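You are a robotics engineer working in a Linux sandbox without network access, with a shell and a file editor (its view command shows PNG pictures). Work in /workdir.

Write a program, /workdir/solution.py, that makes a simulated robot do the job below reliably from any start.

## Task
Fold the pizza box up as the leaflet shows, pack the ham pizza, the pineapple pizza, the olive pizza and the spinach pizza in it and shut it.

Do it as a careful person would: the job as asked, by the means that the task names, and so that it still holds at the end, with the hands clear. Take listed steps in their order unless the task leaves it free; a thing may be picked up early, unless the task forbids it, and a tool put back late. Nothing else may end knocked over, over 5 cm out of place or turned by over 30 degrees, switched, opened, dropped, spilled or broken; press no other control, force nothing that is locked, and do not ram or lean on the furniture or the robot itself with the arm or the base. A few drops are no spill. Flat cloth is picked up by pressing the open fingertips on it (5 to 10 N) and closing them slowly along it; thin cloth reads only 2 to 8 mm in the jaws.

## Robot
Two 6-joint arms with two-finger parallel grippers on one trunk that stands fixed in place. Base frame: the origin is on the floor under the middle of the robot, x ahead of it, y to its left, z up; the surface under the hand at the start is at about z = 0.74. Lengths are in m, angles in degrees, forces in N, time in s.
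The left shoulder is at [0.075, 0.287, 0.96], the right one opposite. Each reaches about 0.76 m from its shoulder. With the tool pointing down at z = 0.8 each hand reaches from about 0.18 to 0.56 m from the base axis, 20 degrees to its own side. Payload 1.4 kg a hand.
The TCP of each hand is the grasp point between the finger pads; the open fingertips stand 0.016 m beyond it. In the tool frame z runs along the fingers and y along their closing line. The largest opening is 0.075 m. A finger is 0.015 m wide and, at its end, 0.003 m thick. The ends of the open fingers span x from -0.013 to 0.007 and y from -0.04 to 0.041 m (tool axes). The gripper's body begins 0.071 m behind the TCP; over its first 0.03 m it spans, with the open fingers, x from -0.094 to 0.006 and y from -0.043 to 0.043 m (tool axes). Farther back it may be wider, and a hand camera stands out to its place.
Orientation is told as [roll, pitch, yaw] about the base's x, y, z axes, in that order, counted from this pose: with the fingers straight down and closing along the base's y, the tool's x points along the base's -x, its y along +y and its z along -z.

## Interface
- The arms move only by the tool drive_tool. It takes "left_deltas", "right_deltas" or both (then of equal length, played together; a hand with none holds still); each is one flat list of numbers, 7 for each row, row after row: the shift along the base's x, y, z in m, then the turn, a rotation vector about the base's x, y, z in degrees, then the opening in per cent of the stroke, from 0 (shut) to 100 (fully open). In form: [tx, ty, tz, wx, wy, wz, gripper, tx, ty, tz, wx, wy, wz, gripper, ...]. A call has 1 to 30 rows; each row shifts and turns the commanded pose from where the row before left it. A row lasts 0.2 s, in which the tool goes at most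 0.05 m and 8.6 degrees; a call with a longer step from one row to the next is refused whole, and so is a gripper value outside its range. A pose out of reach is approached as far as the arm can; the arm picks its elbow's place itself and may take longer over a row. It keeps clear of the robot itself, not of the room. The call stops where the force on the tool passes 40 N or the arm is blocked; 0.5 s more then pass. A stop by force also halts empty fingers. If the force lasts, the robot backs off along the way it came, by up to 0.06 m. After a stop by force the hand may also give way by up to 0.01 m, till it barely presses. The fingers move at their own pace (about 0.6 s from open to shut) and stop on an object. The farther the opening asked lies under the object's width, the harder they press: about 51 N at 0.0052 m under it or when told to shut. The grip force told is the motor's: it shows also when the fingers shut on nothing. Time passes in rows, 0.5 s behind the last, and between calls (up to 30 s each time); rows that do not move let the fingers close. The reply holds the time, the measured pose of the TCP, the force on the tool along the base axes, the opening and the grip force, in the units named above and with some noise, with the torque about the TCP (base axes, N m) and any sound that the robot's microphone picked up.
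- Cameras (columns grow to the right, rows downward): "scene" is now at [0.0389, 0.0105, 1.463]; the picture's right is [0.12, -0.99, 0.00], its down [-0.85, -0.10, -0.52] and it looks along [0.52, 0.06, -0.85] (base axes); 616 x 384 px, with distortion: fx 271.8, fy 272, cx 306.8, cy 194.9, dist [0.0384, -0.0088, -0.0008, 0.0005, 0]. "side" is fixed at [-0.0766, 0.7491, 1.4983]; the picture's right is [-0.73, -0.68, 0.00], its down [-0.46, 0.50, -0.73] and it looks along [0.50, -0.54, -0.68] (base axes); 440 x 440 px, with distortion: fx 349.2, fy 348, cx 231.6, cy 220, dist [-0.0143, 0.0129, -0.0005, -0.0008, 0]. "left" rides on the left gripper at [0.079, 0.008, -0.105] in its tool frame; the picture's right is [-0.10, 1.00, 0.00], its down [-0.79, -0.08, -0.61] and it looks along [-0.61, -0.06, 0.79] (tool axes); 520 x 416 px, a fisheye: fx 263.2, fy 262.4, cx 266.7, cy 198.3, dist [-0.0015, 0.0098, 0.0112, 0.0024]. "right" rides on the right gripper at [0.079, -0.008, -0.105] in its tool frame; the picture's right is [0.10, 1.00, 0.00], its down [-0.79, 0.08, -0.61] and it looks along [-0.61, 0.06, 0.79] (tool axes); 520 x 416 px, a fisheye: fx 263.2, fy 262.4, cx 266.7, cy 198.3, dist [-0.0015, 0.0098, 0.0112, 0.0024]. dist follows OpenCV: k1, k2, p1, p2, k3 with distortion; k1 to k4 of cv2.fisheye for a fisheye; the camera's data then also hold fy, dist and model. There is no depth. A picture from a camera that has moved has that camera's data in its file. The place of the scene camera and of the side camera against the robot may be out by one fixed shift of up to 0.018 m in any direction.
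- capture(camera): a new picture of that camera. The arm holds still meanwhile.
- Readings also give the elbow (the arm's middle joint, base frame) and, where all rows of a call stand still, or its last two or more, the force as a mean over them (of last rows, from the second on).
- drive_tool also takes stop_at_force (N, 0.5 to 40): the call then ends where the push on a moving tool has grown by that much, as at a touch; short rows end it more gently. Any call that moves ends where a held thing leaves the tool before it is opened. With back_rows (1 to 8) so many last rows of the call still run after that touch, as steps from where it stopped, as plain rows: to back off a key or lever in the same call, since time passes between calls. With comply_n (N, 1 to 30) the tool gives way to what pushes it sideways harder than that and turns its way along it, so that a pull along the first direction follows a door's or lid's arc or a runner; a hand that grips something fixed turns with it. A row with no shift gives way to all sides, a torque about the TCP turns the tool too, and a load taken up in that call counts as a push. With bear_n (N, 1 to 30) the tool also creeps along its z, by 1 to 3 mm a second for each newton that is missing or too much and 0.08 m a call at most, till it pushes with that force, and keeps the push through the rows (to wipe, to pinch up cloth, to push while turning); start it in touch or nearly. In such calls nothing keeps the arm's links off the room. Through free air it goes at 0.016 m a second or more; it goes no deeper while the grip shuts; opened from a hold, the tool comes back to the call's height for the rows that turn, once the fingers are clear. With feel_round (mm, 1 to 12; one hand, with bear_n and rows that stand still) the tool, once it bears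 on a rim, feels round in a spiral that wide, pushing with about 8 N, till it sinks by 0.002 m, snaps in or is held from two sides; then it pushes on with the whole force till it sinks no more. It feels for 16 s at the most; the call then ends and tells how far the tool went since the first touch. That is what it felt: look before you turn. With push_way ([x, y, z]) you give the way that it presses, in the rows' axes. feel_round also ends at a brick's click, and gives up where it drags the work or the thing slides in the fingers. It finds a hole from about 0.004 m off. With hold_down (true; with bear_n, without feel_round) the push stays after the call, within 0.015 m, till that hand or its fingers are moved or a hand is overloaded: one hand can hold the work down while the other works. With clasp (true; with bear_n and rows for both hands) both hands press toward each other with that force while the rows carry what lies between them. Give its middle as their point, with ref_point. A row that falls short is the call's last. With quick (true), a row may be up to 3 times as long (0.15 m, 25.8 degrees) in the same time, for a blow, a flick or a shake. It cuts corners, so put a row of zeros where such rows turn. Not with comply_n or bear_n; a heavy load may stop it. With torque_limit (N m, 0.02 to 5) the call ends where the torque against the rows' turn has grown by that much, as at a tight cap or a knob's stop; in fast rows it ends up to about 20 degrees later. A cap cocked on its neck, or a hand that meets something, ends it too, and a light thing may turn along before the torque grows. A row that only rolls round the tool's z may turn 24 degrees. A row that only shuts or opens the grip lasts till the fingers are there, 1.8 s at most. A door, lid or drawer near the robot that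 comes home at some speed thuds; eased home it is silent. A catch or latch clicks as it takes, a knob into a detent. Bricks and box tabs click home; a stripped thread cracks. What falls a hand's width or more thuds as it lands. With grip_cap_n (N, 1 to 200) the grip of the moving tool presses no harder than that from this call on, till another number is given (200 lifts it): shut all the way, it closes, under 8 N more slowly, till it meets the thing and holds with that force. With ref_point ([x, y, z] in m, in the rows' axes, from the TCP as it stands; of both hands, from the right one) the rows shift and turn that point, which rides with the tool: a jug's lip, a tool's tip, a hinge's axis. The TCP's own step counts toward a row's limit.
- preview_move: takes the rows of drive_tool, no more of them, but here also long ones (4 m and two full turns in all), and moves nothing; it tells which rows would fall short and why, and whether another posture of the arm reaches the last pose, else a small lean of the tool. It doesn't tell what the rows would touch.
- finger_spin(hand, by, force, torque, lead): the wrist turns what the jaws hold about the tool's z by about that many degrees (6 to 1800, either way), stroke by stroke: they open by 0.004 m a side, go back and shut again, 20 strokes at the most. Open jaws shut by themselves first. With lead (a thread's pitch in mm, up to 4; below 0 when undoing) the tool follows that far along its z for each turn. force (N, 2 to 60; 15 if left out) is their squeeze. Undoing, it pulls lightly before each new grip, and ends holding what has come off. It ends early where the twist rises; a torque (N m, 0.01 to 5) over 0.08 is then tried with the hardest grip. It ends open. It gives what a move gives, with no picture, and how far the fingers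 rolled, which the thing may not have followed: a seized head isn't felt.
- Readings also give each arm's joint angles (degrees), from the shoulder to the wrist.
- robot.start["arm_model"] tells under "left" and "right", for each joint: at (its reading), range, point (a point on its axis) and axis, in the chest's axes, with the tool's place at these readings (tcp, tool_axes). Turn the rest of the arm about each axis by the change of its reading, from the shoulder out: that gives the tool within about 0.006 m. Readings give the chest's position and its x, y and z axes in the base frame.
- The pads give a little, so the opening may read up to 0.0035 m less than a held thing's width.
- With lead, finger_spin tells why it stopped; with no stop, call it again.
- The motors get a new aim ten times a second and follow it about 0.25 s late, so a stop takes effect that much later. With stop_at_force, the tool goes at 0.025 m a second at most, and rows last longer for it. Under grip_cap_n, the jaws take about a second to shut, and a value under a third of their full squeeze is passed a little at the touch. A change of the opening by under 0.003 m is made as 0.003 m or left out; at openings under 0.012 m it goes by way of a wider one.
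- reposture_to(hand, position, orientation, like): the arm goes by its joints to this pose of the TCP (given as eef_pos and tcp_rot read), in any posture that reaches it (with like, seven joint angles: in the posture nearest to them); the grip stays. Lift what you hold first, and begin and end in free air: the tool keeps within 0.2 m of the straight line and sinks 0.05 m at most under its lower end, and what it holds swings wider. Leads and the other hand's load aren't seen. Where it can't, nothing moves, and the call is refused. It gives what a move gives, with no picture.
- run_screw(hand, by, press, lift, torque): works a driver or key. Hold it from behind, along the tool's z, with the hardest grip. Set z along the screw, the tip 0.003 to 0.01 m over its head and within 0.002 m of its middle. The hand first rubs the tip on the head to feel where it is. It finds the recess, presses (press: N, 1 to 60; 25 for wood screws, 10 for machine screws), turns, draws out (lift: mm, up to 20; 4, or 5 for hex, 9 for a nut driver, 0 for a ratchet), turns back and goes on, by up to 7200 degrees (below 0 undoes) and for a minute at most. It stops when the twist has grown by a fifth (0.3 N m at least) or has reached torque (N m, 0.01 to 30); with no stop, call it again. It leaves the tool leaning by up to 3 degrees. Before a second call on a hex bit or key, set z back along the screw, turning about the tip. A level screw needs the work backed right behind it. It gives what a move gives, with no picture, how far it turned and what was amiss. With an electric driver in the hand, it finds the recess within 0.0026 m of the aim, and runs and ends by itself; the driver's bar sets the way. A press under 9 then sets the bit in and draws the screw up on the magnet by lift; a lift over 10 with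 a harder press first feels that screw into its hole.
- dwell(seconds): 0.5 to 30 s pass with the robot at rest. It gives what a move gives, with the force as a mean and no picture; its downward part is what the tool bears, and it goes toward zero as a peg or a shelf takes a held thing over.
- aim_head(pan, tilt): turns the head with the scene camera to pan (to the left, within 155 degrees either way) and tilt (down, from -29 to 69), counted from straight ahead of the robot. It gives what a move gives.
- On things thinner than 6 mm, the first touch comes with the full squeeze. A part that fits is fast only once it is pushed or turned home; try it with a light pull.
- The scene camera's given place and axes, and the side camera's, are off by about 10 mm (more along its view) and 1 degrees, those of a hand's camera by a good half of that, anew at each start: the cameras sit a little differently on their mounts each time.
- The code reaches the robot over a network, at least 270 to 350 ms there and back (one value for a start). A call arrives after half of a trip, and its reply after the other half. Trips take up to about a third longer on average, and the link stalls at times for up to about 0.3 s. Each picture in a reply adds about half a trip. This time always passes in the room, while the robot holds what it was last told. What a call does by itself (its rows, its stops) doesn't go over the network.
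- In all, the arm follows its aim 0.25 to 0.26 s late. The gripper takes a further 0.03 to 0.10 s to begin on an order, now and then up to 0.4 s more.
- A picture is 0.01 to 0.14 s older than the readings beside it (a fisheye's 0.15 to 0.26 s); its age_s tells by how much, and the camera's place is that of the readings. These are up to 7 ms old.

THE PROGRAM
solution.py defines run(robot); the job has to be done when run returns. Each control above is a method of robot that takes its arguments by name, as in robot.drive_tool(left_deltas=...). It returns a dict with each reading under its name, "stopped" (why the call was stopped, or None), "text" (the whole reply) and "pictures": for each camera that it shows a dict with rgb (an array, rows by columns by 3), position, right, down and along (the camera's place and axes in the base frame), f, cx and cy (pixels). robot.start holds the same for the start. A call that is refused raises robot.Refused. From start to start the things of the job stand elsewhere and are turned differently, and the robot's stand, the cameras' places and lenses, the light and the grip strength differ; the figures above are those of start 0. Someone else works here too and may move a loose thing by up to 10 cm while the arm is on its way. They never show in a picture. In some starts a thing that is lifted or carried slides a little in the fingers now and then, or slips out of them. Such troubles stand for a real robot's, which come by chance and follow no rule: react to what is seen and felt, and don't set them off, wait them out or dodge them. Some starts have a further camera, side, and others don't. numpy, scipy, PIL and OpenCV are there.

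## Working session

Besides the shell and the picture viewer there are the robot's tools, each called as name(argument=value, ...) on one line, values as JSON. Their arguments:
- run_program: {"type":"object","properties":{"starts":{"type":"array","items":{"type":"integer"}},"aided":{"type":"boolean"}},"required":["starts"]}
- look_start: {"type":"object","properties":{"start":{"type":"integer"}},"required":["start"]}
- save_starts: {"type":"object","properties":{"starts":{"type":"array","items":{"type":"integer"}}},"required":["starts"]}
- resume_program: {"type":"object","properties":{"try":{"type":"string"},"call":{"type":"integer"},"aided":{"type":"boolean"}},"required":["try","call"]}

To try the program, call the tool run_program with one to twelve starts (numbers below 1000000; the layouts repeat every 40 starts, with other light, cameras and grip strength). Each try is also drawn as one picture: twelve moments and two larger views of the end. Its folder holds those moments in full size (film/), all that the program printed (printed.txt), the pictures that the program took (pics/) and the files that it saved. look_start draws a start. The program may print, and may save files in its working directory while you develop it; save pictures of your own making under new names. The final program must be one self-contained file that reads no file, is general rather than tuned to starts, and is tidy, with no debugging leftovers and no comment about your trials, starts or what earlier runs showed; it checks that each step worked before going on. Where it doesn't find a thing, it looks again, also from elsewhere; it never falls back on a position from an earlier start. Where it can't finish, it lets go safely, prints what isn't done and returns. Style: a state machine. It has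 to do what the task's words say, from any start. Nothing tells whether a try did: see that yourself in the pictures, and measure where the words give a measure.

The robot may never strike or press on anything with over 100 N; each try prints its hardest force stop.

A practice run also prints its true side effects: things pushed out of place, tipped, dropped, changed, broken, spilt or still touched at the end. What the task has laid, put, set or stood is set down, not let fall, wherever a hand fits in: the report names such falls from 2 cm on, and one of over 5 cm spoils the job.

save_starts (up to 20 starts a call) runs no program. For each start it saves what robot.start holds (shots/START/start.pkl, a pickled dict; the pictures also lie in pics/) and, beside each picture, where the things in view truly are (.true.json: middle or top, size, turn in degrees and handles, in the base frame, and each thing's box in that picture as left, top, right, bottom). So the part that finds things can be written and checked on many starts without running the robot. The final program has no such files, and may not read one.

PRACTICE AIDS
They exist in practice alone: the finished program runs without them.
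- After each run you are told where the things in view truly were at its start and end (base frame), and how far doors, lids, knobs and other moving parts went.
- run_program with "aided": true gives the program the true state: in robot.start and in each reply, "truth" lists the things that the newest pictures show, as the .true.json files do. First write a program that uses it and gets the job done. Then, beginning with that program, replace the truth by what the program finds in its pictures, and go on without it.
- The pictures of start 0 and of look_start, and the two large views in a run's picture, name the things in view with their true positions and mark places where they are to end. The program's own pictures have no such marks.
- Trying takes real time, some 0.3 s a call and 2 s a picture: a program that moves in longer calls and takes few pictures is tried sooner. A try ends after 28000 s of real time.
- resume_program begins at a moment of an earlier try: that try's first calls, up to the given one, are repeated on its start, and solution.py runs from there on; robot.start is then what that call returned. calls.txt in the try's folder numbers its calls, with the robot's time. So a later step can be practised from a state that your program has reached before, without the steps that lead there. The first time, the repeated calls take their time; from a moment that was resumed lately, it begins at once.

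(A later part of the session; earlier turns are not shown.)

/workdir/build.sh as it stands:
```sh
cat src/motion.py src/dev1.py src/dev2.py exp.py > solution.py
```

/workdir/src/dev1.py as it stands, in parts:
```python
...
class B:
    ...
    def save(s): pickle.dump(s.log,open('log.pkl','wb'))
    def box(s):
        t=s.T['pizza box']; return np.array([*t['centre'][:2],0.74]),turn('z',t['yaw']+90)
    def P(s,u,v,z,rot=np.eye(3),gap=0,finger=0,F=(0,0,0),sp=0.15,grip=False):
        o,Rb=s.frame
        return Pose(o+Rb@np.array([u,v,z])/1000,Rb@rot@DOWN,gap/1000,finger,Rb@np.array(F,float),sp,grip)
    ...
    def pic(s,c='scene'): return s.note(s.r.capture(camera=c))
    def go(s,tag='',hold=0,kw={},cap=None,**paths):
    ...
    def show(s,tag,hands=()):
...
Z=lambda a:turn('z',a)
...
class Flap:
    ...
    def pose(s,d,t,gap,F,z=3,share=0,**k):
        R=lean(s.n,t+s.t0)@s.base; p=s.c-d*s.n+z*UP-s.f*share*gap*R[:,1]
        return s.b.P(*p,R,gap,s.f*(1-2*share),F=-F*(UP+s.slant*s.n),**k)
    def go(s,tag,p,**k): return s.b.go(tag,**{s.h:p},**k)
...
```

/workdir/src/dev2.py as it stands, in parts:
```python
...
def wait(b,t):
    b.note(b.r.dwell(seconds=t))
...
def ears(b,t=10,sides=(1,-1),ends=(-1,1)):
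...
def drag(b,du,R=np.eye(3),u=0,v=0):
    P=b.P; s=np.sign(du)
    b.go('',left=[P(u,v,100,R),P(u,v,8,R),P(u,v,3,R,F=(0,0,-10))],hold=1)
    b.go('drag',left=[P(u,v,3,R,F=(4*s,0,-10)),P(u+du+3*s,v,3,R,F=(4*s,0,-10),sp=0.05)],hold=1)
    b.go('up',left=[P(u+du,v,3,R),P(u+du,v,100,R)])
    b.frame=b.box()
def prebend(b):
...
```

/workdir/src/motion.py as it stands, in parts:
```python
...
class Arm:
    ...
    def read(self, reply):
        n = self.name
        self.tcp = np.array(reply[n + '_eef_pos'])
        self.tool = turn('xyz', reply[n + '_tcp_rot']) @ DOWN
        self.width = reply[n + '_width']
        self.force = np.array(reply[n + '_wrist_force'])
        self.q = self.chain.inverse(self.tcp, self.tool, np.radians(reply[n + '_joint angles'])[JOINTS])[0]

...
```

```bash
cd /workdir && cat src/motion.py src/dev1.py
```

```text
import numpy as np
import cv2
from scipy.spatial.transform import Rotation

HANDS = ('left', 'right')
DOWN = np.diag([-1.0, 1.0, -1.0])
JOINTS = [0, 1, 3, 4, 5, 6]
STIFFNESS = np.array([80.0, 80.0, 80.0, 10.0, 10.0, 10.0])
DRAG = np.radians([0.33, 1.05, 0.85, 0.55, 0.55, 0.55])
SAG = np.radians([-0.04, 0.08, -0.35, 0.0, 0.0, 0.0])
STROKE = 0.075


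def turn(axis, degrees):
    return Rotation.from_euler(axis, degrees, degrees=True).as_matrix()


def rotation(vector):
    return cv2.Rodrigues(np.asarray(vector, float))[0]


def rotvec(matrix):
    return Rotation.from_matrix(matrix).as_rotvec()


class Chain:
    """Kinematics of one arm."""

    def __init__(self, model, chest):
        self.rest = np.radians(model['at'])[JOINTS]
        self.limits = np.radians(model['range'])[JOINTS]
        self.points = np.array(model['point'])[JOINTS] + chest
        axes = np.array(model['axis'])[JOINTS]
        self.axes = axes / np.linalg.norm(axes, axis=1)[:, None]
        self.tcp = np.array(model['tcp']) + chest
        self.tool = Rotation.from_matrix(np.array(model['tool_axes']).T).as_matrix()

    def forward(self, q, point=np.zeros(3)):
        rot, shift = np.eye(3), np.zeros(3)
        points, axes = np.empty((6, 3)), np.empty((6, 3))
        for i in range(6):
            points[i], axes[i] = rot @ self.points[i] + shift, rot @ self.axes[i]
            step = rotation(self.axes[i] * (q[i] - self.rest[i]))
            shift = shift + rot @ (self.points[i] - step @ self.points[i])
            rot = rot @ step
        tool = rot @ self.tool
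        place = rot @ self.tcp + shift + tool @ point
        return place, tool, np.vstack([np.cross(axes, place - points).T, axes.T])

    def inverse(self, place, tool, q, point=np.zeros(3), margin=0.0):
        weight = np.array([1, 1, 1, 0.1, 0.1, 0.1])
        for _ in range(30):
            p, r, jac = self.forward(q, point)
            error = np.r_[place - p, rotvec(tool @ r.T)] * weight
            if np.linalg.norm(error) < 1e-4:
                break
            jac = jac * weight[:, None]
            step = jac.T @ np.linalg.solve(jac @ jac.T + 2e-5 * np.eye(6), error)
            step *= min(1.0, 0.4 / np.abs(step).max())
            q = np.clip(q + step, self.limits[:, 0] + margin, self.limits[:, 1] - margin)
        return q, np.linalg.norm(error)


class Pose:
    """A point of the fingers at a place, with the tool's axes, the opening and the force it should exert."""

    def __init__(self, place, tool, gap=0.0, finger=0, push=(0, 0, 0), speed=0.15, grip=False):
        self.place, self.tool, self.gap, self.finger = np.array(place, float), tool, gap, finger
        self.push, self.speed, self.grip = np.array(push, float), speed, grip

    def point(self, gap=None):
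        return np.array([-0.001, self.finger * (self.gap if gap is None else gap) / 2, 0.016])

    def but(self, **changes):
        return Pose(**{**self.__dict__, **changes})


class Arm:
    """Turns wanted poses into rows, allowing for the joints' give and friction."""

    def __init__(self, name, start):
        self.name = name
        self.chain = Chain(start['arm_model'][name], np.array(start['chest position']))
        self.read(start)
        self.reset()

    def read(self, reply):
        n = self.name
        self.tcp = np.array(reply[n + '_eef_pos'])
        self.tool = turn('xyz', reply[n + '_tcp_rot']) @ DOWN
        self.width = reply[n + '_width']
        self.force = np.array(reply[n + '_wrist_force'])
        self.q = self.chain.inverse(self.tcp, self.tool, np.radians(reply[n + '_joint angles'])[JOINTS])[0]

    def reset(self):
        self.aim = self.tcp, self.tool
        gap = self.want.gap if hasattr(self, 'want') else self.width
        self.want = Pose(np.zeros(3), self.tool, gap)
        self.want.place = self.tcp + self.tool @ self.want.point()
        self.q_want, self.lead, self.trim = self.q, np.zeros(6), np.zeros(6)

    def tip(self, finger=None):
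        pose = self.want if finger is None else self.want.but(finger=finger)
        return self.tcp + self.tool @ pose.point(self.width)

    def row(self, place, tool, point, push, gap):
        q, miss = self.chain.inverse(place, tool, self.q_want, point, np.radians(2))
        self.miss = max(self.miss, miss)
        self.lead = np.clip(self.lead + (q - self.q_want) / np.radians(0.15), -1, 1)
        self.q_want = q
        give = self.chain.forward(q, point)[2][:3].T @ push / STIFFNESS
        aim = np.clip(q + SAG + DRAG * self.lead + give + self.trim, *self.chain.limits.T)
        p, r, _ = self.chain.forward(aim)
        shift, twist = p - self.aim[0], np.degrees(rotvec(r @ self.aim[1].T))
        self.aim = p, r
        count = int(max(np.linalg.norm(shift) / 0.049, np.linalg.norm(twist) / 8.5)) + 1
        return [[*(shift / count), *(twist / count), min(100.0, 100 * gap / STROKE)]] * count

    def rows(self, path):
        rows, self.miss = [], 0.0
        for goal in path:
            old = self.want
            twist = rotvec(goal.tool @ old.tool.T)
            count = int(max(np.linalg.norm(goal.place - old.place) / (0.2 * goal.speed), np.linalg.norm(twist) / np.radians(7),
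                            np.linalg.norm(goal.push - old.push) / 5, abs(goal.gap - old.gap) / 0.02)) + 1
            for s in np.arange(1, count + 1) / count:
                rows += self.row(old.place + s * (goal.place - old.place), rotation(s * twist) @ old.tool,
                                 old.point() + s * (goal.point() - old.point()), old.push + s * (goal.push - old.push),
                                 0.0 if goal.grip else old.gap + s * (goal.gap - old.gap))
            self.want = goal
        return rows

import pickle
np.set_printoptions(precision=4,suppress=True,linewidth=200)
class B:
    def __init__(s,robot,resume=None):
        s.r=robot; s.shown=[]; s.strict=True; s.T={}; s.log=[]
        if resume:
            s.log=pickle.load(open('/workdir/runs/%s/log.pkl'%resume[0],'rb'))[:resume[1]+1]
            s.arms={h:Arm(h,s.log[0][0]) for h in HANDS}
            for r,st in s.log:
                for t in r.get('truth',[]) or []: s.T[t['name'].replace('pizza box ','')]=t
                if 'left_eef_pos' in r: s.last=r
            for h,a in s.arms.items():
                a.read(s.last); a.reset(); st=s.log[-1][1][h]
                if isinstance(st,dict): a.__dict__.update(st); a.want=Pose(**st['want'])
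                else: a.aim=st; a.want.gap=0 if a.width<0.002 else a.width
        else:
            s.arms={h:Arm(h,robot.start) for h in HANDS}; s.note(robot.start)
        s.L=s.arms['left']; s.R=s.arms['right']
    def note(s,r):
        for t in r.get('truth',[]) or []: s.T[t['name'].replace('pizza box ','')]=t
        if 'left_eef_pos' in r:
            s.last=r
            for a in s.arms.values(): a.read(r)
        s.log.append(({k:v for k,v in r.items() if k!='pictures'},{h:dict(aim=a.aim,want=dict(a.want.__dict__),q_want=a.q_want,lead=a.lead,trim=a.trim) for h,a in s.arms.items()}))
        return r
    def save(s): pickle.dump(s.log,open('log.pkl','wb'))
    def box(s):
        t=s.T['pizza box']; return np.array([*t['centre'][:2],0.74]),turn('z',t['yaw']+90)
    def P(s,u,v,z,rot=np.eye(3),gap=0,finger=0,F=(0,0,0),sp=0.15,grip=False):
        o,Rb=s.frame
        return Pose(o+Rb@np.array([u,v,z])/1000,Rb@rot@DOWN,gap/1000,finger,Rb@np.array(F,float),sp,grip)
    def angles(s):
        ab=lambda n:{'lid':'lid','lid flap':'flap'}.get(n,''.join(w[0] for w in n.split()))
        return ' '.join('%s=%.0f'%(ab(n),t['now']) for n,t in sorted(s.T.items()) if 'now' in t and abs(t['now'])>1.6)
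    def pic(s,c='scene'): return s.note(s.r.capture(camera=c))
    def go(s,tag='',hold=0,kw={},cap=None,**paths):
        kw=dict(kw)
        if cap: kw['grip_cap_n']=cap
        rows={h:s.arms[h].rows(p if isinstance(p,list) else [p]) for h,p in paths.items()}
        n=max(map(len,rows.values()))+hold
        for h in rows: rows[h]+=[[0]*6+[rows[h][-1][6]]]*(n-len(rows[h]))
        for i in range(0,n,30):
            r=s.note(s.r.drive_tool(**{h+'_deltas':[float(x) for row in rows[h][i:i+30] for x in row] for h in rows},**kw))
            if r['stopped'] or 'out of reach' in r['text']:
                print('STOP',r['stopped'],[l for l in r['text'].split('\n') if 'out of reach' in l]); s.save()
                if s.strict: s.show(tag,rows); raise SystemExit
                for h in HANDS: s.arms[h].reset()
                break
        if tag: s.show(tag,rows)
        return r
    def show(s,tag,hands=()):
        o,Rb=s.box(); txt=''; r=s.last
        f=lambda v:' '.join('%d'%round(x) for x in v)
        for h in hands:
            a=s.arms[h]
            txt+=' %s[%s] e[%s] F[%s] M[%s] w%.0f/%.0f%s'%(h[0].upper(),f(1000*Rb.T@(a.tip()-o)),f(1000*Rb.T@(a.tip()-a.want.place)),f(-Rb.T@a.force),f(-10*Rb.T@np.array(r[h+'_moment'])),1000*a.width,r[h+'_grasp_force'],' MISS %.3f'%a.miss if a.miss>0.002 else '')
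        extra=[l for l in r['text'].split('\n') if not l.startswith(('clock','left_','right_','chest','head','left joints','right joints','stopped','stops so')) and 'out of reach' not in (l)]
        t=s.T['pizza box']
        ang=s.angles().split(); new=[x for x in ang if x not in s.shown]+[x.split('=')[0]+'=0' for x in s.shown if x.split('=')[0] not in [y.split('=')[0] for y in ang]]; s.shown=ang
        print('%d %s%s | %s %.0f %s %s'%(len(s.log)-1,tag,txt,f(1000*np.array(t['centre'])),t['yaw']+90,' '.join(new),extra or ''))
X=lambda a:turn('x',a)
Y=lambda a:turn('y',a)
Z=lambda a:turn('z',a)
sin=lambda a:np.sin(np.radians(a))
cos=lambda a:np.cos(np.radians(a))
UP=np.array([0,0,1.])
def lean(n,deg): return rotation(np.cross(UP,[n[0],n[1],0])*np.radians(deg))
class Flap:
    def __init__(s,b,h,c,n,W,yaw=0,pitch=0):
        s.b,s.h,s.W=b,h,W; s.c=np.array([*c,0.]); s.n=np.array([*n,0.]); s.a=b.arms[h]
        y=Z(yaw)[:,1]; s.f=-np.sign(y@s.n); s.base=Z(yaw)@Y(pitch); s.t0=0; s.slant=0
    def pose(s,d,t,gap,F,z=3,share=0,**k):
        R=lean(s.n,t+s.t0)@s.base; p=s.c-d*s.n+z*UP-s.f*share*gap*R[:,1]
        return s.b.P(*p,R,gap,s.f*(1-2*share),F=-F*(UP+s.slant*s.n),**k)
    def go(s,tag,p,**k): return s.b.go(tag,**{s.h:p},**k)
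    def share(s,r,F):
        m=s.b.frame[1].T@np.array(r[s.h+'_moment']); return 0.5-m@np.cross(UP,s.n)/(F*s.a.width)
    def level(s,d,gap,F,t=-3):
        s.go('',s.pose(d,t,gap,0,50),hold=1)
        r=s.go('land',[s.pose(d,t,gap,0,8,sp=0.1),s.pose(d,t,gap,F)],hold=1)
        for k in range(14):
            t+=1; r=s.go('',s.pose(d,t,gap,F,share=0.2))
            if s.share(r,F)>0.25: break
        print('level',t,'%.2f'%s.share(r,F)); s.t0+=t
def ear_path(b,side,end,angles,r=38,h=33,tilt=20,pitch=0,ths=72):
    e1=np.array([end,0,0.]); e2=np.array([0,side*cos(ths),sin(ths)]); e3=np.array([0,-side*sin(ths),cos(ths)])
    out=[]
    for a in angles:
        d=cos(a)*e1+sin(a)*e3; t=-sin(a)*e1+cos(a)*e3
        back=1.5+7*abs(cos(a))+(14 if t[0]>0 else 4)*abs(sin(a))
        p=np.array([86*end,94*side,1.5])+h*e2+r*d-back*t
        out.append(b.P(*p,lean((0,side),tilt)@Y(pitch),F=t*(1.5 if a>0 else 0),sp=0.08))
    return out
```

```bash
cd /workdir && cat src/dev2.py exp.py; cat runs/038_start0/solution.py | tail -50
```

```text
def chain(fw,wt,iw,s):
    d=lambda a:np.array([-cos(a),0,sin(a)]); a=fw+wt+iw
    return np.array([-89,0,1.5])+48*d(fw)+7*d(fw+wt)+s*d(a),np.array([sin(a),0,cos(a)])
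def wait(b,t):
    b.note(b.r.dwell(seconds=t))
def overfold(b,f,F=25,d=30,cap=13,phi=38,t=14):
    f.go('',f.pose(d,-3,75,0,z=70))
    f.go('land',[f.pose(d,-3,75,0,z=10),f.pose(d,-3,75,F)],hold=1)
    f.go('shut',[f.pose(d,-3,55,F,grip=True),f.pose(d,-phi,20,F,grip=True)],cap=cap,hold=2)
    wait(b,t); b.show('held',[f.h])
    f.go('off',[f.pose(d,-25,50,5),f.pose(d,-5,75,0,z=10),f.pose(d,0,75,0,z=100)],cap=200)
def outline(R,depth,faces=(-1,1)):
    """Corners of the shut fingers (mm from the tip), cut off at that height over the tip."""
    out=[]
    for x0,dx in ((5,0),(-5,-0.84)):
        for s in faces:
            p=R@DOWN@np.array([x0,3*s,0]); d=R@DOWN@np.array([dx,0.305*s,-1])
            out+=[p,p+d*np.clip((depth-p[2])/max(d[2],0.05),0,60)]
    return np.array(out)
def on_ear(side,end,a,r,z,R,faces=(-1,1)):
    d=np.array([end*cos(a),-side*sin(a),0]); t=np.array([-end*sin(a),-side*cos(a),0])
    pts=outline(R,48-z,faces); h=pts@t; w=np.exp((h-h.max())/1.5); c=w@pts/w.sum()
    return np.array([86*end,94*side,z])+(r-c@d)*d-(1.5+h.max())*t,t
def ear_pose(b,side,end,a,load=1):
    z=np.interp(a,[35,80],[9,35]); r=np.interp(a,[25,100],[42,38])
    R=lean((0,side),np.interp(a,[60,100],[33,22]))@(Y(-8) if end>0 else Y(np.interp(a,[0,45,80,100],[0,-20,-20,0]))@Z(side*60))
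    p,t=on_ear(side,end,a,r,z,R)
    return b.P(*p,R,F=load*np.interp(a,[-10,20,150],[0,1,3.5])*t,sp=0.08)
def ear_pinch(b,side,end,a,lam,pitch,load=1):
    R=lean((0,side),lam)@Y(pitch)
    p,t=on_ear(side,end,a,41,np.interp(a,[50,100],[30,34]),R,(0,-side))
    gap=(95.5+np.interp(a,[85,110],[6,-1])-side*p[1])/cos(lam)
    return b.P(*p,R,gap,-side,F=load*np.interp(a,[60,100,150],[0,2.5,1.5])*np.array([-end,0,0]),sp=0.06)
def hold_on(b,hand,u,v,R,F=13,tag=''):
    b.go('',**{hand:[b.P(u,v,100,R),b.P(u,v,14,R)]},hold=1)
    b.go(tag,**{hand:[b.P(u,v,3,R,sp=0.04),b.P(u,v,3,R,F=(0,0,-F))]},hold=1)
def hold_off(b,hand):
    p=b.arms[hand].want.but(push=np.zeros(3),speed=0.15)
    b.go('',**{hand:[p,p.but(place=p.place+[0,0,0.1])]})
def ears(b,t=10,sides=(1,-1),ends=(-1,1)):
    P=b.P
    above=lambda p,h:p.but(place=p.place+[0,0,h],speed=0.15)
    for side in sides:
        w,o=HANDS[::side]
        b.go('',**{w:P(0,side*170,110,lean((0,side),30))})
        hold_on(b,o,0,-side*35,lean((0,-side),25))
        for end in ends:
            b.frame=b.box()
            E=lambda a,load=1:[ear_pose(b,side,end,x,load) for x in a]
            p=E([-35])[0]
            b.go('',**{w:[above(p,0.07),p]},hold=1)
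            b.go('50',**{w:E([0,25,50])})
            b.go('112',**{w:E([65,80,95,112])},hold=8)
            ps=E([90],0.5)+E([70],0); ps.append(ps[-1].but(place=E([45],0)[0].place*[1,1,0]+ps[-1].place*[0,0,1]))
            b.go('off',**{w:ps+[above(ps[-1],0.04)]})
            lam,pitch=(12,-25 if end>0 else -10) if side<0 else (3,-10 if end>0 else 0)
            E=lambda a,load=1:[ear_pinch(b,side,end,x,lam,pitch,load) for x in a]
            p=E([40])[0]
            b.go('',**{w:[above(p,0.04),p]},hold=1)
            top=143 if end<0 else 157
            b.go('110',**{w:E([60,85,110])})
            b.go('top',**{w:E([125,top])},hold=1)
            wait(b,t); b.show('held')
            ps=E([125,110],0.5)+E([90,70],0)
            b.go('off',**{w:ps+[above(ps[-1],0.05)]})
        hold_off(b,o)
        b.go('',**{w:P(0,side*170,110,lean((0,side),20))})
def servo(b,tag,hand,poses,limit=15,tol=2.5,tries=3,**k):
    a=b.arms[hand]; extra=getattr(a,'extra',np.zeros(3))
    for p in poses:
        for i in range(tries):
            b.go('',**{hand:p.but(push=p.push+extra)},**k)
            e=p.place-a.tip()
            J=a.chain.forward(a.q,p.point())[2][:3]
            if np.linalg.norm(e)<tol/1000: break
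            extra=extra+0.8*np.linalg.solve((J/STIFFNESS)@J.T,e)
            extra*=min(1,limit/np.linalg.norm(extra))
        b.show(tag+' %d x%s'%(i,np.round(b.frame[1].T@extra).astype(int)),[hand])
    a.extra=extra
def drag(b,du,R=np.eye(3),u=0,v=0):
    P=b.P; s=np.sign(du)
    b.go('',left=[P(u,v,100,R),P(u,v,8,R),P(u,v,3,R,F=(0,0,-10))],hold=1)
    b.go('drag',left=[P(u,v,3,R,F=(4*s,0,-10)),P(u+du+3*s,v,3,R,F=(4*s,0,-10),sp=0.05)],hold=1)
    b.go('up',left=[P(u+du,v,3,R),P(u+du,v,100,R)])
    b.frame=b.box()
def prebend(b):
    P=b.P
    b.go('',left=P(-122,25,90,Z(-90),75,1))
    f=Flap(b,'left',(-141,25),(-1,0),48,yaw=-90,pitch=0); F=23; d=15; f.slant=0.15
    f.level(d,71,F)
    f.go('shut',f.pose(d,0,48+d,F,share=0.2,grip=True),cap=16,hold=3)
    w=1000*f.a.width
    f.go('roll',f.pose(d,-32,w-3,F,grip=True),cap=16)
    f.go('off',[f.pose(d,-15,70,5),f.pose(d,-3,75,0,z=12)],hold=1,cap=200)
    d=19
    f.go('land',f.pose(d,-2,75,F),hold=1)
    f.go('shut',f.pose(d,-2,66,F,grip=True),cap=12,hold=4)
    f.go('roll',f.pose(d,-40,54,F,grip=True),cap=12)
    f.go('off',[f.pose(d,-15,70,5),f.pose(d,-3,75,0,z=12)],hold=1,cap=200)
    return f
def run(robot):
    b=B(robot,('038_start0',89)); b.frame=b.box(); P=b.P
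    drag(b,14)
    ears(b)
    b.pic(); b.frame=b.box(); b.show('end')
    b.save()
            wait(b,t)
            ps=[p.but(push=np.zeros(3),speed=0.12) for p in E([110,85,65])]
            b.go('off',**{w:ps+[ps[-1].but(place=ps[-1].place+[0,0,0.07])]})
        b.go('',**{o:[hold(3),hold(100)],w:P(0,side*170,110,lean((0,side),20))})
def servo(b,tag,hand,poses,limit=15,tol=2.5,tries=3,**k):
    a=b.arms[hand]; extra=getattr(a,'extra',np.zeros(3))
    for p in poses:
        for i in range(tries):
            b.go('',**{hand:p.but(push=p.push+extra)},**k)
            e=p.place-a.tip()
            J=a.chain.forward(a.q,p.point())[2][:3]
            if np.linalg.norm(e)<tol/1000: break
            extra=extra+0.8*np.linalg.solve((J/STIFFNESS)@J.T,e)
            extra*=min(1,limit/np.linalg.norm(extra))
        b.show(tag+' %d x%s'%(i,np.round(b.frame[1].T@extra).astype(int)),[hand])
    a.extra=extra
def drag(b,du,R=np.eye(3),u=0,v=0):
    P=b.P; s=np.sign(du)
    b.go('',left=[P(u,v,100,R),P(u,v,8,R),P(u,v,3,R,F=(0,0,-10))],hold=1)
    b.go('drag',left=[P(u,v,3,R,F=(4*s,0,-10)),P(u+du+3*s,v,3,R,F=(4*s,0,-10),sp=0.05)],hold=1)
    b.go('up',left=[P(u+du,v,3,R),P(u+du,v,100,R)])
    b.frame=b.box()
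def prebend(b):
    P=b.P
    b.go('',left=P(-122,25,90,Z(-90),75,1))
    f=Flap(b,'left',(-141,25),(-1,0),48,yaw=-90,pitch=0); F=23; d=15; f.slant=0.15
    f.level(d,71,F)
    f.go('shut',f.pose(d,0,48+d,F,share=0.2,grip=True),cap=16,hold=3)
    w=1000*f.a.width
    f.go('roll',f.pose(d,-32,w-3,F,grip=True),cap=16)
    f.go('off',[f.pose(d,-15,70,5),f.pose(d,-3,75,0,z=12)],hold=1,cap=200)
    d=19
    f.go('land',f.pose(d,-2,75,F),hold=1)
    f.go('shut',f.pose(d,-2,66,F,grip=True),cap=12,hold=4)
    f.go('roll',f.pose(d,-40,54,F,grip=True),cap=12)
    f.go('off',[f.pose(d,-15,70,5),f.pose(d,-3,75,0,z=12)],hold=1,cap=200)
    return f
def run(robot):
    b=B(robot,('031_start0',71)); b.frame=b.box(); P=b.P
    for side,u,cap,phi in ((1,0,20,48),(-1,-20,28,52)):
        f=Flap(b,'left',(u,94*side),(0,side),48); F=23; d=42; f.slant=0.2
        f.go('',f.pose(d,-3,75,0,z=90))
        f.go('land',[f.pose(d,-3,75,0,z=10),f.pose(d,-3,75,0,sp=0.04),f.pose(d,-3,75,F)],hold=1)
        f.go('a',[f.pose(d,-20,52,F),f.pose(d,-38,38,F)],cap=cap)
        f.go('b',[f.pose(d,-phi,22,F,grip=True)],cap=cap,hold=6)
        wait(b,5); b.show('held',[f.h]); b.pic('left')
        wait(b,8); b.show('held',[f.h])
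        f.go('off',[f.pose(d,-30,50,5),f.pose(d,-5,75,0,z=10),f.pose(d,0,75,0,z=100)],cap=200)
        b.pic(); b.show('free'); b.frame=b.box()
    b.save()
```

View /workdir/start0/pics/000_scene.png

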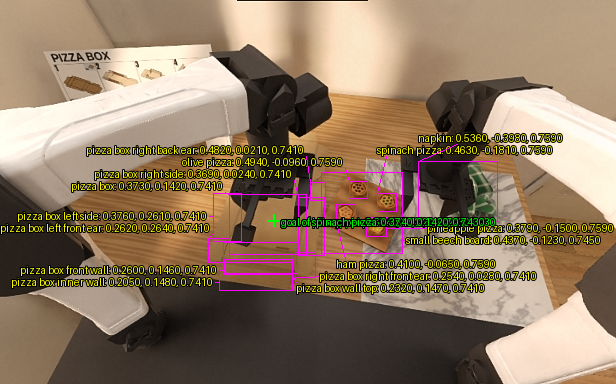

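```bash
cd /workdir && cat runs/040_start0/printed.txt | cut -c1-220 | tail -45; ls runs/040_start0 runs/040_start0/pics; tail -45 runs/036_start0/solution.py; tail -30 runs/037_start0/solution.py
```

```text
91 drag L[0 4 2] e[-4 4 -1] F[13 -1 -12] M[0 0 -1] w0/40 | 391 143 741 -2 lbe=-13 lfe=-12 ls=88 rbe=-14 rfe=-13 rs=89 
92 up L[7 -1 97] e[7 -1 -3] F[1 -1 3] M[1 1 0] w0/40 | 392 143 741 -2  
97 50 L[-125 67 14] e[-10 0 -3] F[0 -3 4] M[-1 -1 1] w0/40 | 392 143 741 -2 lfe=41 
98 112 L[-104 43 36] e[-12 5 1] F[11 -3 -7] M[0 1 -2] w0/40 | 392 143 741 -2 lfe=86 ls=92 
99 off L[-105 76 72] e[13 6 3] F[0 2 1] M[-1 0 0] w0/39 | 392 143 741 -2 lfe=47 ls=88 
101 110 L[-74 54 35] e[16 -1 1] F[6 -3 -2] M[0 0 0] w40/0 | 392 143 741 -2 lfe=126 ls=91 
102 top L[-61 70 34] e[10 2 0] F[6 0 -1] M[0 0 -1] w27/0 | 392 143 741 -2 lfe=148 ls=88 
103 held | 392 143 741 -2 lfe=149 ls=87 
104 off L[-109 61 83] e[12 -1 1] F[1 0 2] M[0 1 0] w39/0 | 392 143 741 -2 lfe=88 ls=86 
106 50 L[112 66 11] e[-7 1 -7] F[-9 -3 3] M[0 0 1] w0/40 | 392 143 741 -2 lbe=59 ls=85 
107 112 L[63 44 31] e[-19 2 -4] F[-8 -1 2] M[1 0 1] w0/39 | 392 143 741 -1 lbe=129 ls=90 
108 off L[125 67 62] e[2 1 -7] F[1 0 3] M[-2 0 -1] w0/39 | 392 143 741 -1 lbe=70 ls=84 
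110 110 L[65 57 27] e[-17 4 -7] F[-8 -1 3] M[0 -1 1] w39/0 | 392 143 741 -1 lbe=129 
111 top L[51 78 29] e[-6 4 -5] F[-8 3 3] M[-1 0 -1] w19/1 | 392 143 741 -1 lbe=161 ls=88 
112 held | 391 143 741 -1  
113 off L[118 61 79] e[6 1 -2] F[2 1 3] M[-1 1 -1] w39/0 | 391 143 741 -1 lbe=96 ls=87 
120 50 R[-126 -78 12] e[-12 -9 -6] F[1 2 1] M[2 0 -1] w0/38 MISS 0.012 | 392 143 741 -2 rfe=28 rs=88 
121 112 R[-70 -41 37] e[22 -1 2] F[5 4 -2] M[0 1 1] w0/38 MISS 0.012 | 392 143 741 -2 rfe=42 rs=89 
122 off R[-111 -67 75] e[5 5 5] F[-1 2 3] M[-1 1 -1] w0/38 MISS 0.012 | 392 143 741 -2 rfe=22 rs=73 
124 110 R[-99 -55 37] e[-12 -3 3] F[11 6 -1] M[0 2 2] w43/0 | 392 143 741 -1 rfe=29 rs=83 
125 top R[-94 -65 35] e[-22 -2 1] F[12 7 -2] M[-1 1 1] w30/0 | 395 142 741 0 rfe=33 rs=90 
126 held | 396 142 741 0  
127 off R[-115 -48 87] e[6 7 5] F[0 2 3] M[-1 0 -1] w44/0 | 396 142 741 0 rfe=32 rs=87 
129 50 R[116 -60 18] e[-3 5 1] F[-10 -4 3] M[-1 0 0] w0/39 | 396 142 741 0 rbe=58 
130 112 R[70 -39 35] e[-12 5 0] F[-12 -8 1] M[-1 0 -1] w0/39 | 395 142 741 0 rbe=115 rs=92 
131 off R[125 -66 65] e[2 2 -5] F[2 1 3] M[-1 0 1] w0/39 | 395 142 741 0 rbe=50 rs=77 
133 110 R[72 -55 25] e[-15 -2 -9] F[-9 -7 2] M[1 -1 0] w43/1 | 395 142 741 0 rbe=129 rs=82 
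134 top R[54 -78 27] e[-8 -4 -7] F[-8 -6 2] M[1 -1 0] w21/0 | 395 142 741 0 rbe=159 rs=81 
135 held | 395 142 741 0  
136 off R[121 -58 76] e[5 2 -6] F[1 0 3] M[0 1 1] w43/0 | 395 142 741 0 rbe=95 rs=89 
139 end | 395 142 741 0  
runs/040_start0:
calls.txt
film
film.png
log.pkl
pics
printed.txt
solution.py

runs/040_start0/pics:
125_scene.json
125_scene.png
181_scene.json
181_scene.png
    f.go('shut',f.pose(d,0,48+d,F,share=0.2,grip=True),cap=16,hold=3)
    w=1000*f.a.width
    f.go('roll',f.pose(d,-32,w-3,F,grip=True),cap=16)
    f.go('off',[f.pose(d,-15,70,5),f.pose(d,-3,75,0,z=12)],hold=1,cap=200)
    d=19
    f.go('land',f.pose(d,-2,75,F),hold=1)
    f.go('shut',f.pose(d,-2,66,F,grip=True),cap=12,hold=4)
    f.go('roll',f.pose(d,-40,54,F,grip=True),cap=12)
    f.go('off',[f.pose(d,-15,70,5),f.pose(d,-3,75,0,z=12)],hold=1,cap=200)
    return f
def run(robot):
    b=B(robot,('034_start0',104)); b.frame=b.box(); P=b.P
    R=lambda t,s=-20:lean((-1,0),t)@Z(-90)@Y(s)
    hold=lambda z,F=0:P(5,-40,z,lean((0,-1),28),F=(0,0,-F))
    v=20
    b.go('',left=[P(-144,v,80,R(0),40),P(-144,v,28,R(0),40)])
    b.go('',right=[hold(100),hold(12)],hold=1); b.go('hold',right=[hold(3).but(speed=0.04),hold(3,15)],hold=1)
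    b.go('pinch',left=P(-144,v,28,R(0),3,grip=True),cap=15,hold=4)
    path=[]
    for fw,dr in ((15,100),(30,108),(48,118)):
        p,t=chain(fw,3,dr-fw-3,26)
        path.append(P(*(p+[0,v,0]),R(90-dr),3,grip=True,F=np.array([sin(fw),0,cos(fw)])*1.5,sp=0.06))
    b.go('lift',left=path,hold=4)
    p,t=chain(20,3,90,26)
    b.go('back',left=P(*(p+[0,v,0]),R(-15),3,grip=True,sp=0.06))
    b.go('open',left=[P(*(p+[0,v,0]),R(-15),30),P(-158,v,30,R(0),70,-1),P(-155,v,7,R(12),70,-1)],cap=200)
    path=[]
    for fw in (25,40,55,70,86):
        c=np.array([-89-56*cos(fw)-1.5*sin(fw),v,1.5+55*sin(fw)])
        path.append(P(*(c+[3,0,-14]),R(12),70,-1,F=np.array([sin(fw),0,cos(fw)*0.5])*3,sp=0.06))
    servo(b,'raise','left',path,limit=8,tries=2)
    wait(b,8); b.pic('left'); b.L.extra=np.zeros(3)
    b.go('off',left=[P(-135,v,35,R(12),70,-1),P(-140,v,35,R(5),75,-1),P(-140,v,100,R(0),75,-1)])
    R=Z(-90)@Y(-15)
    def Q(fw,sm,gap,F,s=36,**k):
        p,t=chain(fw,8,sm-8,s)
        return P(*(p+2*t+[0,15,0]),R,gap,1,F=-F*t*-1*-1*-1 if False else F*t,sp=0.06,**k)
    def Q(fw,sm,gap,F,s=36,**k):
        p,t=chain(fw,8,sm-8,s)
        return P(*(p-2*t+[0,15,0]),R,gap,1,F=F*t,sp=0.06,**k)
    p=Q(47,92,50,0)
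    b.go('over',left=[p.but(place=p.place+[0,0,0.03],speed=0.15),p])
    servo(b,'press','left',[Q(62,100,50,2),Q(75,105,50,3),Q(82,115,48,4),Q(85,130,42,5),Q(87,145,35,5),Q(88,160,28,5)],limit=12,tries=2)
    b.pic('left')
    b.save()
    b.go('',left=P(-122,25,90,Z(-90),75,1))
    f=Flap(b,'left',(-141,25),(-1,0),48,yaw=-90,pitch=0); F=23; d=15; f.slant=0.15
    f.level(d,71,F)
    f.go('shut',f.pose(d,0,48+d,F,share=0.2,grip=True),cap=16,hold=3)
    w=1000*f.a.width
    f.go('roll',f.pose(d,-32,w-3,F,grip=True),cap=16)
    f.go('off',[f.pose(d,-15,70,5),f.pose(d,-3,75,0,z=12)],hold=1,cap=200)
    d=19
    f.go('land',f.pose(d,-2,75,F),hold=1)
    f.go('shut',f.pose(d,-2,66,F,grip=True),cap=12,hold=4)
    f.go('roll',f.pose(d,-40,54,F,grip=True),cap=12)
    f.go('off',[f.pose(d,-15,70,5),f.pose(d,-3,75,0,z=12)],hold=1,cap=200)
    return f
def run(robot):
    b=B(robot,('036_start0',121)); b.frame=b.box(); P=b.P
    R=lambda t,s=-20:lean((-1,0),t)@Z(-90)@Y(s)
    v=20
    b.L.extra=np.zeros(3)
    N=lambda u,z,t,gap,F=(3,0):P(u,v,z,R(t),gap,-1,F=(F[0],0,F[1]),sp=0.06)
    servo(b,'lean','left',[N(-91,41,38,75)],limit=8,tries=3)
    b.go('close',left=N(-91,41,38,47),hold=1)
    b.pic('left')
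    def Q(fw,sm,F,s=37,zn=None,**k):
        p,t=chain(fw,3,sm-3,s); far=p-1.5*t
        near=np.array([-91.5,0,zn]); d=far-near
        lam=np.degrees(np.arctan2(d[2],d[0]))
        return P(*(far+[0,v,0]),R(lam),np.linalg.norm(d),1,F=F*t,sp=0.06,**k)
    servo(b,'press','left',[Q(88,85,2,zn=41),Q(88,100,4,zn=38),Q(88,115,5,zn=35),Q(88,130,5,zn=30),Q(88,145,5,zn=26),Q(88,160,5,zn=21)],limit=12,tries=2)
    b.pic('left')
    b.save()
```

```bash
cd /workdir && tail -22 runs/034_start0/solution.py; cut -c1-200 runs/034_start0/printed.txt | tail -20; cut -c1-200 runs/036_start0/printed.txt | tail -22; cut -c1-200 runs/037_start0/printed.txt | tail -22
```

```text
    w=1000*f.a.width
    f.go('roll',f.pose(d,-32,w-3,F,grip=True),cap=16)
    f.go('off',[f.pose(d,-15,70,5),f.pose(d,-3,75,0,z=12)],hold=1,cap=200)
    d=19
    f.go('land',f.pose(d,-2,75,F),hold=1)
    f.go('shut',f.pose(d,-2,66,F,grip=True),cap=12,hold=4)
    f.go('roll',f.pose(d,-40,54,F,grip=True),cap=12)
    f.go('off',[f.pose(d,-15,70,5),f.pose(d,-3,75,0,z=12)],hold=1,cap=200)
    return f
def run(robot):
    b=B(robot,('028_start0',94)); b.frame=b.box(); P=b.P
    f=Flap(b,'left',(-141,25),(-1,0),48,yaw=-90,pitch=0); F=23; d=28; f.slant=0.15; f.t0=1
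    f.go('',f.pose(d,-2,75,0,z=12))
    f.go('land',f.pose(d,-2,75,F),hold=1)
    f.go('shut',f.pose(d,-2,66,F,grip=True),cap=13,hold=4)
    f.go('roll',f.pose(d,-20,56,F,grip=True),cap=13)
    f.go('roll',f.pose(d,-35,40,F,grip=True),cap=13)
    f.go('roll',f.pose(d,-45,24,F,grip=True),cap=13,hold=2)
    wait(b,12); b.show('held',['left']); b.pic('left')
    f.go('off',[f.pose(d,-25,50,5),f.pose(d,-5,75,0,z=10),f.pose(d,0,75,0,z=80)],cap=200)
    b.pic('left')
    b.save()
96 land L[-116 22 1] e[-2 -1 -2] F[5 2 -26] M[0 8 0] w73/0 | 417 138 742 -1 iw=22 lbe=76 lfe=76 ls=71 rbe=77 rfe=74 rs=68 
97 shut L[-116 22 1] e[-2 -1 -2] F[7 1 -24] M[0 8 0] w72/13 | 417 138 742 -1 iw=24 
98 roll L[-115 22 2] e[-1 -1 -1] F[8 -1 -24] M[1 4 0] w64/10 | 417 138 742 -1 iw=50 wt=6 
99 roll L[-114 22 2] e[0 -1 -1] F[5 0 -24] M[0 0 0] w42/0 | 417 138 742 -1 iw=91 wt=9 
100 roll L[-114 22 2] e[0 -1 -1] F[7 -1 -23] M[-1 -2 0] w12/7 | 417 138 742 -1 iw=146 lfe=78 rfe=76 wt=11 
101 held L[-115 22 2] e[0 -1 -1] F[8 -2 -24] M[1 -3 1] w11/17 | 417 138 742 -1 iw=151 lfe=77 wt=5 
103 off L[-109 17 81] e[6 -6 1] F[0 -1 3] M[1 0 1] w75/0 | 418 138 742 -1 iw=90 ls=70 rfe=74 wt=3 
107 hold R[3 -42 1] e[-2 -2 -2] F[-3 0 -18] M[0 0 0] w0/36 | 418 138 741 -1 iw=90 lbe=76 lfe=77 ls=70 rbe=77 rfe=74 rs=68 wt=3 
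108 pinch L[-145 20 26] e[-1 1 -2] F[-1 0 -3] M[-1 -1 0] w3/18 | 418 139 741 -1 iw=88 wt=2 
109 lift L[-116 21 64] e[-3 2 -2] F[9 -3 2] M[0 0 0] w3/18 | 418 139 741 -1 fw=46 iw=70 
110 back L[-135 20 47] e[-4 1 2] F[-4 1 0] M[-1 -1 2] w3/17 | 418 139 741 -1 fw=23 iw=81 
111 open L[-168 24 6] e[-13 5 -1] F[-4 0 3] M[0 -1 0] w69/0 | 418 139 741 -1 fw=21 iw=82 
113 raise 1 x[ 1  1 -1] L[-138 16 12] e[0 -3 1] F[7 1 -1] M[0 0 -1] w70/1 | 418 139 741 -1  
115 raise 1 x[ 1  2 -1] L[-131 17 23] e[-1 -2 0] F[4 4 4] M[0 1 -1] w70/2 | 418 139 741 -1 fw=34 
117 raise 1 x[ 2  2 -1] L[-123 18 33] e[-3 -1 0] F[6 3 4] M[2 0 0] w70/2 | 419 139 741 -1 fw=47 
119 raise 1 x[ 1  2 -1] L[-102 20 40] e[5 1 1] F[10 0 -1] M[2 0 0] w70/1 | 419 139 741 -1 fw=72 iw=81 lfe=82 rfe=86 rs=67 
121 raise 1 x[1 1 0] L[-94 21 41] e[-2 2 -2] F[11 -1 -1] M[0 0 -1] w70/2 | 419 139 741 -1 fw=81 iw=78 lfe=93 rfe=96 wt=0 
124 off L[-128 15 100] e[13 -4 0] F[1 2 3] M[-1 1 -1] w75/0 | 419 139 741 -1 fw=47 iw=77 lfe=77 rfe=74 
125 over L[-101 16 68] e[0 2 0] F[-2 -2 -4] M[0 0 1] w50/0 | 419 139 741 -1 fw=38 iw=100 wt=2 
127 press 1 x[-1 -1  1] L[-80 17 63] e[2 3 0] F[7 -2 -2] M[-1 2 -1] w50/0 | 419 139 741 -1 fw=54 iw=104 lfe=98 rfe=99 rs=69 wt=3 
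129 press 1 x[ 0 -2 -3] L[-66 16 59] e[1 2 2] F[5 -3 -7] M[-2 1 -1] w50/0 | 419 139 741 -1 fw=67 iw=103 lfe=118 ls=74 rfe=119 rs=74 
131 press 1 x[ 0 -3 -7] L[-55 15 52] e[7 1 4] F[3 -3 -12] M[-1 3 -1] w50/0 | 419 139 741 -1 fw=81 lfe=141 ls=86 rfe=143 rs=86 
133 press 1 x[  1  -3 -12] L[-59 16 45] e[4 2 8] F[-1 -3 -27] M[-2 5 0] w43/6 | 419 139 741 -1 fw=83 lfe=146 ls=90 rfe=148 rs=90 
135 press 1 x[  2  -2 -12] L[-62 16 44] e[6 2 15] F[0 -2 -31] M[-1 5 2] w40/25 | 419 139 741 -1 fw=84 iw=104 lfe=148 ls=91 rfe=149 rs=91 wt=0 
137 press 1 x[  2  -2 -12] L[-66 16 44] e[10 2 21] F[0 -4 -36] M[0 7 4] w36/38 | 419 139 741 -1 fw=85 iw=105 lfe=149 ls=92 rfe=150 rs=92 
124 lean 2 x[0 1 4] L[-97 22 37] e[-5 3 -4] F[-1 2 4] M[0 -2 1] w73/2 | 420 140 741 -1 fw=77 iw=77 lbe=76 lfe=86 ls=70 rbe=77 rfe=89 rs=67 
125 close L[-94 21 41] e[0 5 0] F[7 -3 -14] M[-2 -6 1] w51/46 | 422 141 741 -2 fw=83 iw=89 lfe=90 rfe=94 rs=68 wt=-14 
128 press 1 x[ 5 -3 -5] L[-51 21 69] e[6 4 7] F[8 -4 -4] M[-1 0 0] w49/49 | 422 141 741 -2 fw=84 iw=95 lfe=94 ls=72 rfe=98 rs=69 wt=-16 
130 press 1 x[ 5 -5 -9] L[-46 19 62] e[12 2 9] F[10 -5 -22] M[-2 -4 0] w48/44 | 423 141 741 -2 fw=92 iw=102 lfe=105 ls=74 rfe=110 rs=72 wt=-23 
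132 press 1 x[  2  -5 -11] L[-44 19 54] e[16 2 10] F[6 -5 -24] M[-3 -1 0] w47/42 | 423 141 741 -2 fw=94 lfe=111 ls=77 rfe=117 rs=76 wt=-18 
134 press 1 x[  1  -4 -11] L[-46 20 49] e[19 3 14] F[6 -5 -26] M[-3 2 -1] w46/49 | 423 141 741 -2 iw=104 lfe=112 ls=79 rfe=118 rs=78 wt=-15 
136 press 1 x[  1  -4 -11] L[-47 20 45] e[24 3 17] F[4 -4 -29] M[-4 6 0] w46/48 | 423 141 741 -2 iw=103 lfe=113 ls=80 rfe=119 rs=80 wt=-11 
138 press 1 x[  1  -3 -12] L[-53 21 46] e[27 3 23] F[-3 -6 -28] M[-2 -2 3] w45/45 | 423 140 741 -2 fw=90 iw=110 lfe=108 rfe=114 wt=-16 
```

View /workdir/runs/040_start0/pics/181_scene.png

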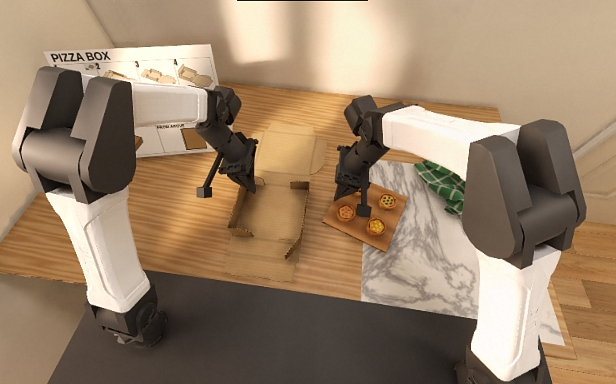

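```bash
cd /workdir && python - <<'E'
s=open('src/dev2.py').read()
s=s.replace("@Z(side*60))","@Z(60 if side>0 else -42))")
s+='''def inner3(b,t=12):
    f=Flap(b,'left',(-141,25),(-1,0),48,yaw=-90,pitch=0); F=23; d=28; f.slant=0.15; f.t0=1
    f.go('',f.pose(d,-2,75,0,z=12))
    f.go('land',f.pose(d,-2,75,F),hold=1)
    f.go('shut',f.pose(d,-2,66,F,grip=True),cap=13,hold=4)
    f.go('roll',[f.pose(d,-20,56,F,grip=True),f.pose(d,-35,40,F,grip=True),f.pose(d,-45,24,F,grip=True)],cap=13,hold=2)
    wait(b,t); b.show('held',['left'])
    f.go('off',[f.pose(d,-25,50,5),f.pose(d,-5,75,0,z=10),f.pose(d,0,75,0,z=80)],cap=200)
'''
open('src/dev2.py','w').write(s)
E
cat > exp.py <<'E'
def run(robot):
    b=B(robot,('040_start0',139)); b.frame=b.box(); P=b.P
    ears(b,sides=(-1,),ends=(-1,))
    b.go('',right=P(0,-250,150))
    b.frame=b.box()
    drag(b,24)
    prebend(b)
    b.frame=b.box()
    inner3(b)
    b.pic('left'); b.show('end')
    b.save()
E
sh build.sh
```

```text
(no output)
```

```bash
cd /workdir && tail -3 runs/040_start0/calls.txt | cut -c1-200; head -5 runs/040_start0/calls.txt | cut -c1-200; grep -n "^139" runs/040_start0/calls.txt | cut -c1-100
```

```text
137 581.5 s drive_tool
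138 583.6 s drive_tool
139 584.0 s capture
1 3.4 s drive_tool
2 3.8 s capture
3 6.2 s drive_tool
4 8.3 s drive_tool
5 11.3 s drive_tool
139:139 584.0 s capture
```

resume_program(try="040_start0", call=139, aided=true)

```text
start 0: the program ran to its end; ended at 689 s after 40 calls; force stops 0; side effects: none; picture: runs/041_start0/film.png
truly, at the start (base frame, m): pizza box middle [0.373, 0.142, 0.741], turned -92.0 degrees; ham pizza middle [0.41, -0.065, 0.759], turned 70.0 degrees; pizza box inside top [0.374, 0.142, 0.743], turned -92.0 degrees; pineapple pizza middle [0.379, -0.15, 0.759], turned 140.0 degrees; olive pizza middle [0.494, -0.096, 0.759], turned -150.0 degrees; spinach pizza middle [0.463, -0.181, 0.759], turned -80.0 degrees; small beech board middle [0.437, -0.123, 0.745], turned 70.0 degrees; pizza box right front ear middle [0.254, 0.028, 0.741], turned to -0.0 degrees (shut 90.0, open 0.0); pizza box front wall middle [0.26, 0.146, 0.741], turned to -0.0 degrees (shut 90.0, open 0.0); pizza box wall top middle [0.232, 0.147, 0.741], turned to -0.0 degrees (shut 90.0, open 0.0); pizza box inner wall middle [0.205, 0.148, 0.741], turned to 0.0 degrees (shut 90.0, open 0.0); pizza box right side middle [0.369, 0.024, 0.741], turned to 0.0 degrees (shut 90.0, open 0.0); pizza box left front ear middle [0.262, 0.264, 0.741], turned to -0.0 degrees (shut 90.0, open 0.0); pizza box left side middle [0.376, 0.261, 0.741], turned to 0.0 degrees (shut 90.0, open 0.0); napkin middle [0.536, -0.398, 0.759], its own corners [[0.519, -0.476, 0.741], [0.457, -0.378, 0.741], [0.627, -0.301, 0.741], [0.66, -0.479, 0.741]], 32% lying open; pizza box right back ear middle [0.482, 0.021, 0.741], turned to 0.0 degrees (shut 90.0, open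 0.0)
truly, at the end (base frame, m): pizza box middle [0.416, 0.143, 0.742], turned -89.0 degrees; ham pizza middle [0.41, -0.067, 0.759], turned 70.0 degrees; pizza box inside top [0.418, 0.143, 0.743], turned -89.0 degrees; pineapple pizza middle [0.379, -0.151, 0.759], turned 140.0 degrees; olive pizza middle [0.494, -0.097, 0.759], turned -150.0 degrees; spinach pizza middle [0.464, -0.182, 0.759], turned -80.0 degrees; pizza box inner wall middle [0.274, 0.141, 0.765], turned to 92.7 degrees (shut 90.0, open 0.0); pizza box wall top middle [0.275, 0.141, 0.742], turned to 2.4 degrees (shut 90.0, open 0.0); pizza box left front ear middle [0.327, 0.209, 0.768], turned to 85.7 degrees (shut 90.0, open 0.0); pizza box front wall middle [0.303, 0.142, 0.742], turned to -0.0 degrees (shut 90.0, open 0.0); pizza box right front ear middle [0.31, 0.067, 0.766], turned to 43.9 degrees (shut 90.0, open 0.0); small beech board middle [0.437, -0.124, 0.745], turned 70.0 degrees; pizza box left side middle [0.415, 0.239, 0.766], turned to 85.6 degrees (shut 90.0, open 0.0); pizza box right side middle [0.417, 0.048, 0.766], turned to 88.0 degrees (shut 90.0, open 0.0); pizza box left back ear middle [0.498, 0.213, 0.767], turned to 95.9 degrees (shut 90.0, open 0.0); pizza box right back ear middle [0.501, 0.076, 0.766], turned to 94.5 degrees (shut 90.0, open 0.0)
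truly, parts that move: pizza box right front ear turns from 90 (shut) to 0 (open) degrees: -0 at the start, -13.2 to 81.3 on the way, 43.9 at the end; pizza box front wall turns from 90 (shut) to 0 (open) degrees: -0 at the start, -0.2 to 0.2 on the way, -0 at the end; pizza box wall top turns from 90 (shut) to 0 (open) degrees: -0 at the start, -0.1 to 15.1 on the way, 2.4 at the end; pizza box inner wall turns from 90 (shut) to 0 (open) degrees: 0 at the start, -0.1 to 155 on the way, 92.7 at the end; pizza box right side turns from 90 (shut) to 0 (open) degrees: 0 at the start, 0 to 92.3 on the way, 88 at the end; pizza box left front ear turns from 90 (shut) to 0 (open) degrees: -0 at the start, -12.2 to 149.1 on the way, 85.7 at the end; pizza box left side turns from 90 (shut) to 0 (open) degrees: 0 at the start, 0 to 92 on the way, 85.6 at the end; pizza box right back ear turns from 90 (shut) to 0 (open) degrees: 0 at the start, -13.6 to 159.2 on the way, 94.5 at the end
144 50 R[-116 -61 22] e[0 3 4] F[-2 -3 4] M[1 -1 -1] w0/39 | 395 142 741 0 lbe=96 lfe=88 ls=87 rbe=95 rfe=51 rs=87 
145 112 R[-68 -38 39] e[21 -1 4] F[6 5 -1] M[0 1 1] w0/39 | 395 142 741 0 rfe=38 
146 off R[-113 -60 77] e[5 7 8] F[1 0 4] M[-1 0 1] w0/39 | 395 142 741 0 rfe=27 rs=82 
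148 110 R[-88 -54 35] e[-2 -1 1] F[6 6 -1] M[-1 0 1] w43/0 | 395 142 741 0 rfe=35 rs=90 
149 top R[-87 -67 33] e[-19 -1 -1] F[12 5 -1] M[0 1 1] w30/0 | 396 142 741 0 rfe=36 rs=92 
150 held | 396 142 741 1  
151 off R[-111 -50 87] e[6 6 5] F[0 1 3] M[-1 1 -1] w44/0 | 396 142 741 1 rs=89 
156 drag L[1 3 2] e[-4 2 -1] F[12 -2 -13] M[0 0 0] w0/36 | 418 142 741 1 rbe=94 
157 up L[8 -2 95] e[6 -2 -5] F[0 -1 3] M[1 0 0] w0/36 | 418 142 741 1  
160 land L[-131 27 1] e[-5 2 -2] F[5 1 -25] M[0 8 0] w71/0 | 418 142 742 1  
level 2 0.42
166 shut L[-143 28 1] e[-6 2 -2] F[7 0 -24] M[1 7 -1] w60/14 | 417 141 742 1  
167 roll L[-130 27 2] e[-5 2 -1] F[9 -1 -24] M[1 6 1] w56/10 | 417 142 742 1 iw=27 wt=15 
168 off L[-128 25 11] e[-3 0 -1] F[-4 1 3] M[0 -1 1] w75/0 | 417 142 742 1 iw=7 wt=0 
169 land L[-130 28 0] e[-9 3 -3] F[5 0 -28] M[0 10 1] w74/0 | 417 142 742 1  
170 shut L[-129 28 1] e[-8 3 -2] F[8 1 -25] M[0 9 0] w62/8 | 417 142 742 1 iw=8 wt=2 
171 roll L[-126 27 2] e[-5 2 -1] F[9 -1 -24] M[0 4 2] w54/6 | 417 142 742 1 iw=52 wt=11 
172 off L[-122 25 11] e[-1 0 -1] F[-5 2 2] M[0 -1 1] w75/0 | 417 142 742 1 iw=22 lfe=86 ls=86 wt=0 
174 land L[-114 23 0] e[-1 -2 -3] F[3 1 -25] M[0 8 1] w75/0 | 417 142 742 1  
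175 shut L[-114 23 1] e[-1 -2 -2] F[9 0 -24] M[0 9 1] w74/12 | 417 142 742 1 iw=23 
176 roll L[-105 21 2] e[8 -4 -1] F[6 -2 -26] M[0 -1 -1] w33/0 | 417 142 742 1 iw=119 rfe=62 wt=8 
177 held L[-105 21 2] e[8 -4 -1] F[4 -2 -25] M[0 -3 0] w10/20 | 417 142 742 1 iw=155 rfe=81 rs=91 wt=10 
178 off L[-108 17 81] e[4 -7 1] F[0 -2 3] M[2 0 1] w75/0 | 416 143 742 1 iw=93 rfe=44 rs=88 wt=2 
179 end | 416 143 742 1
```

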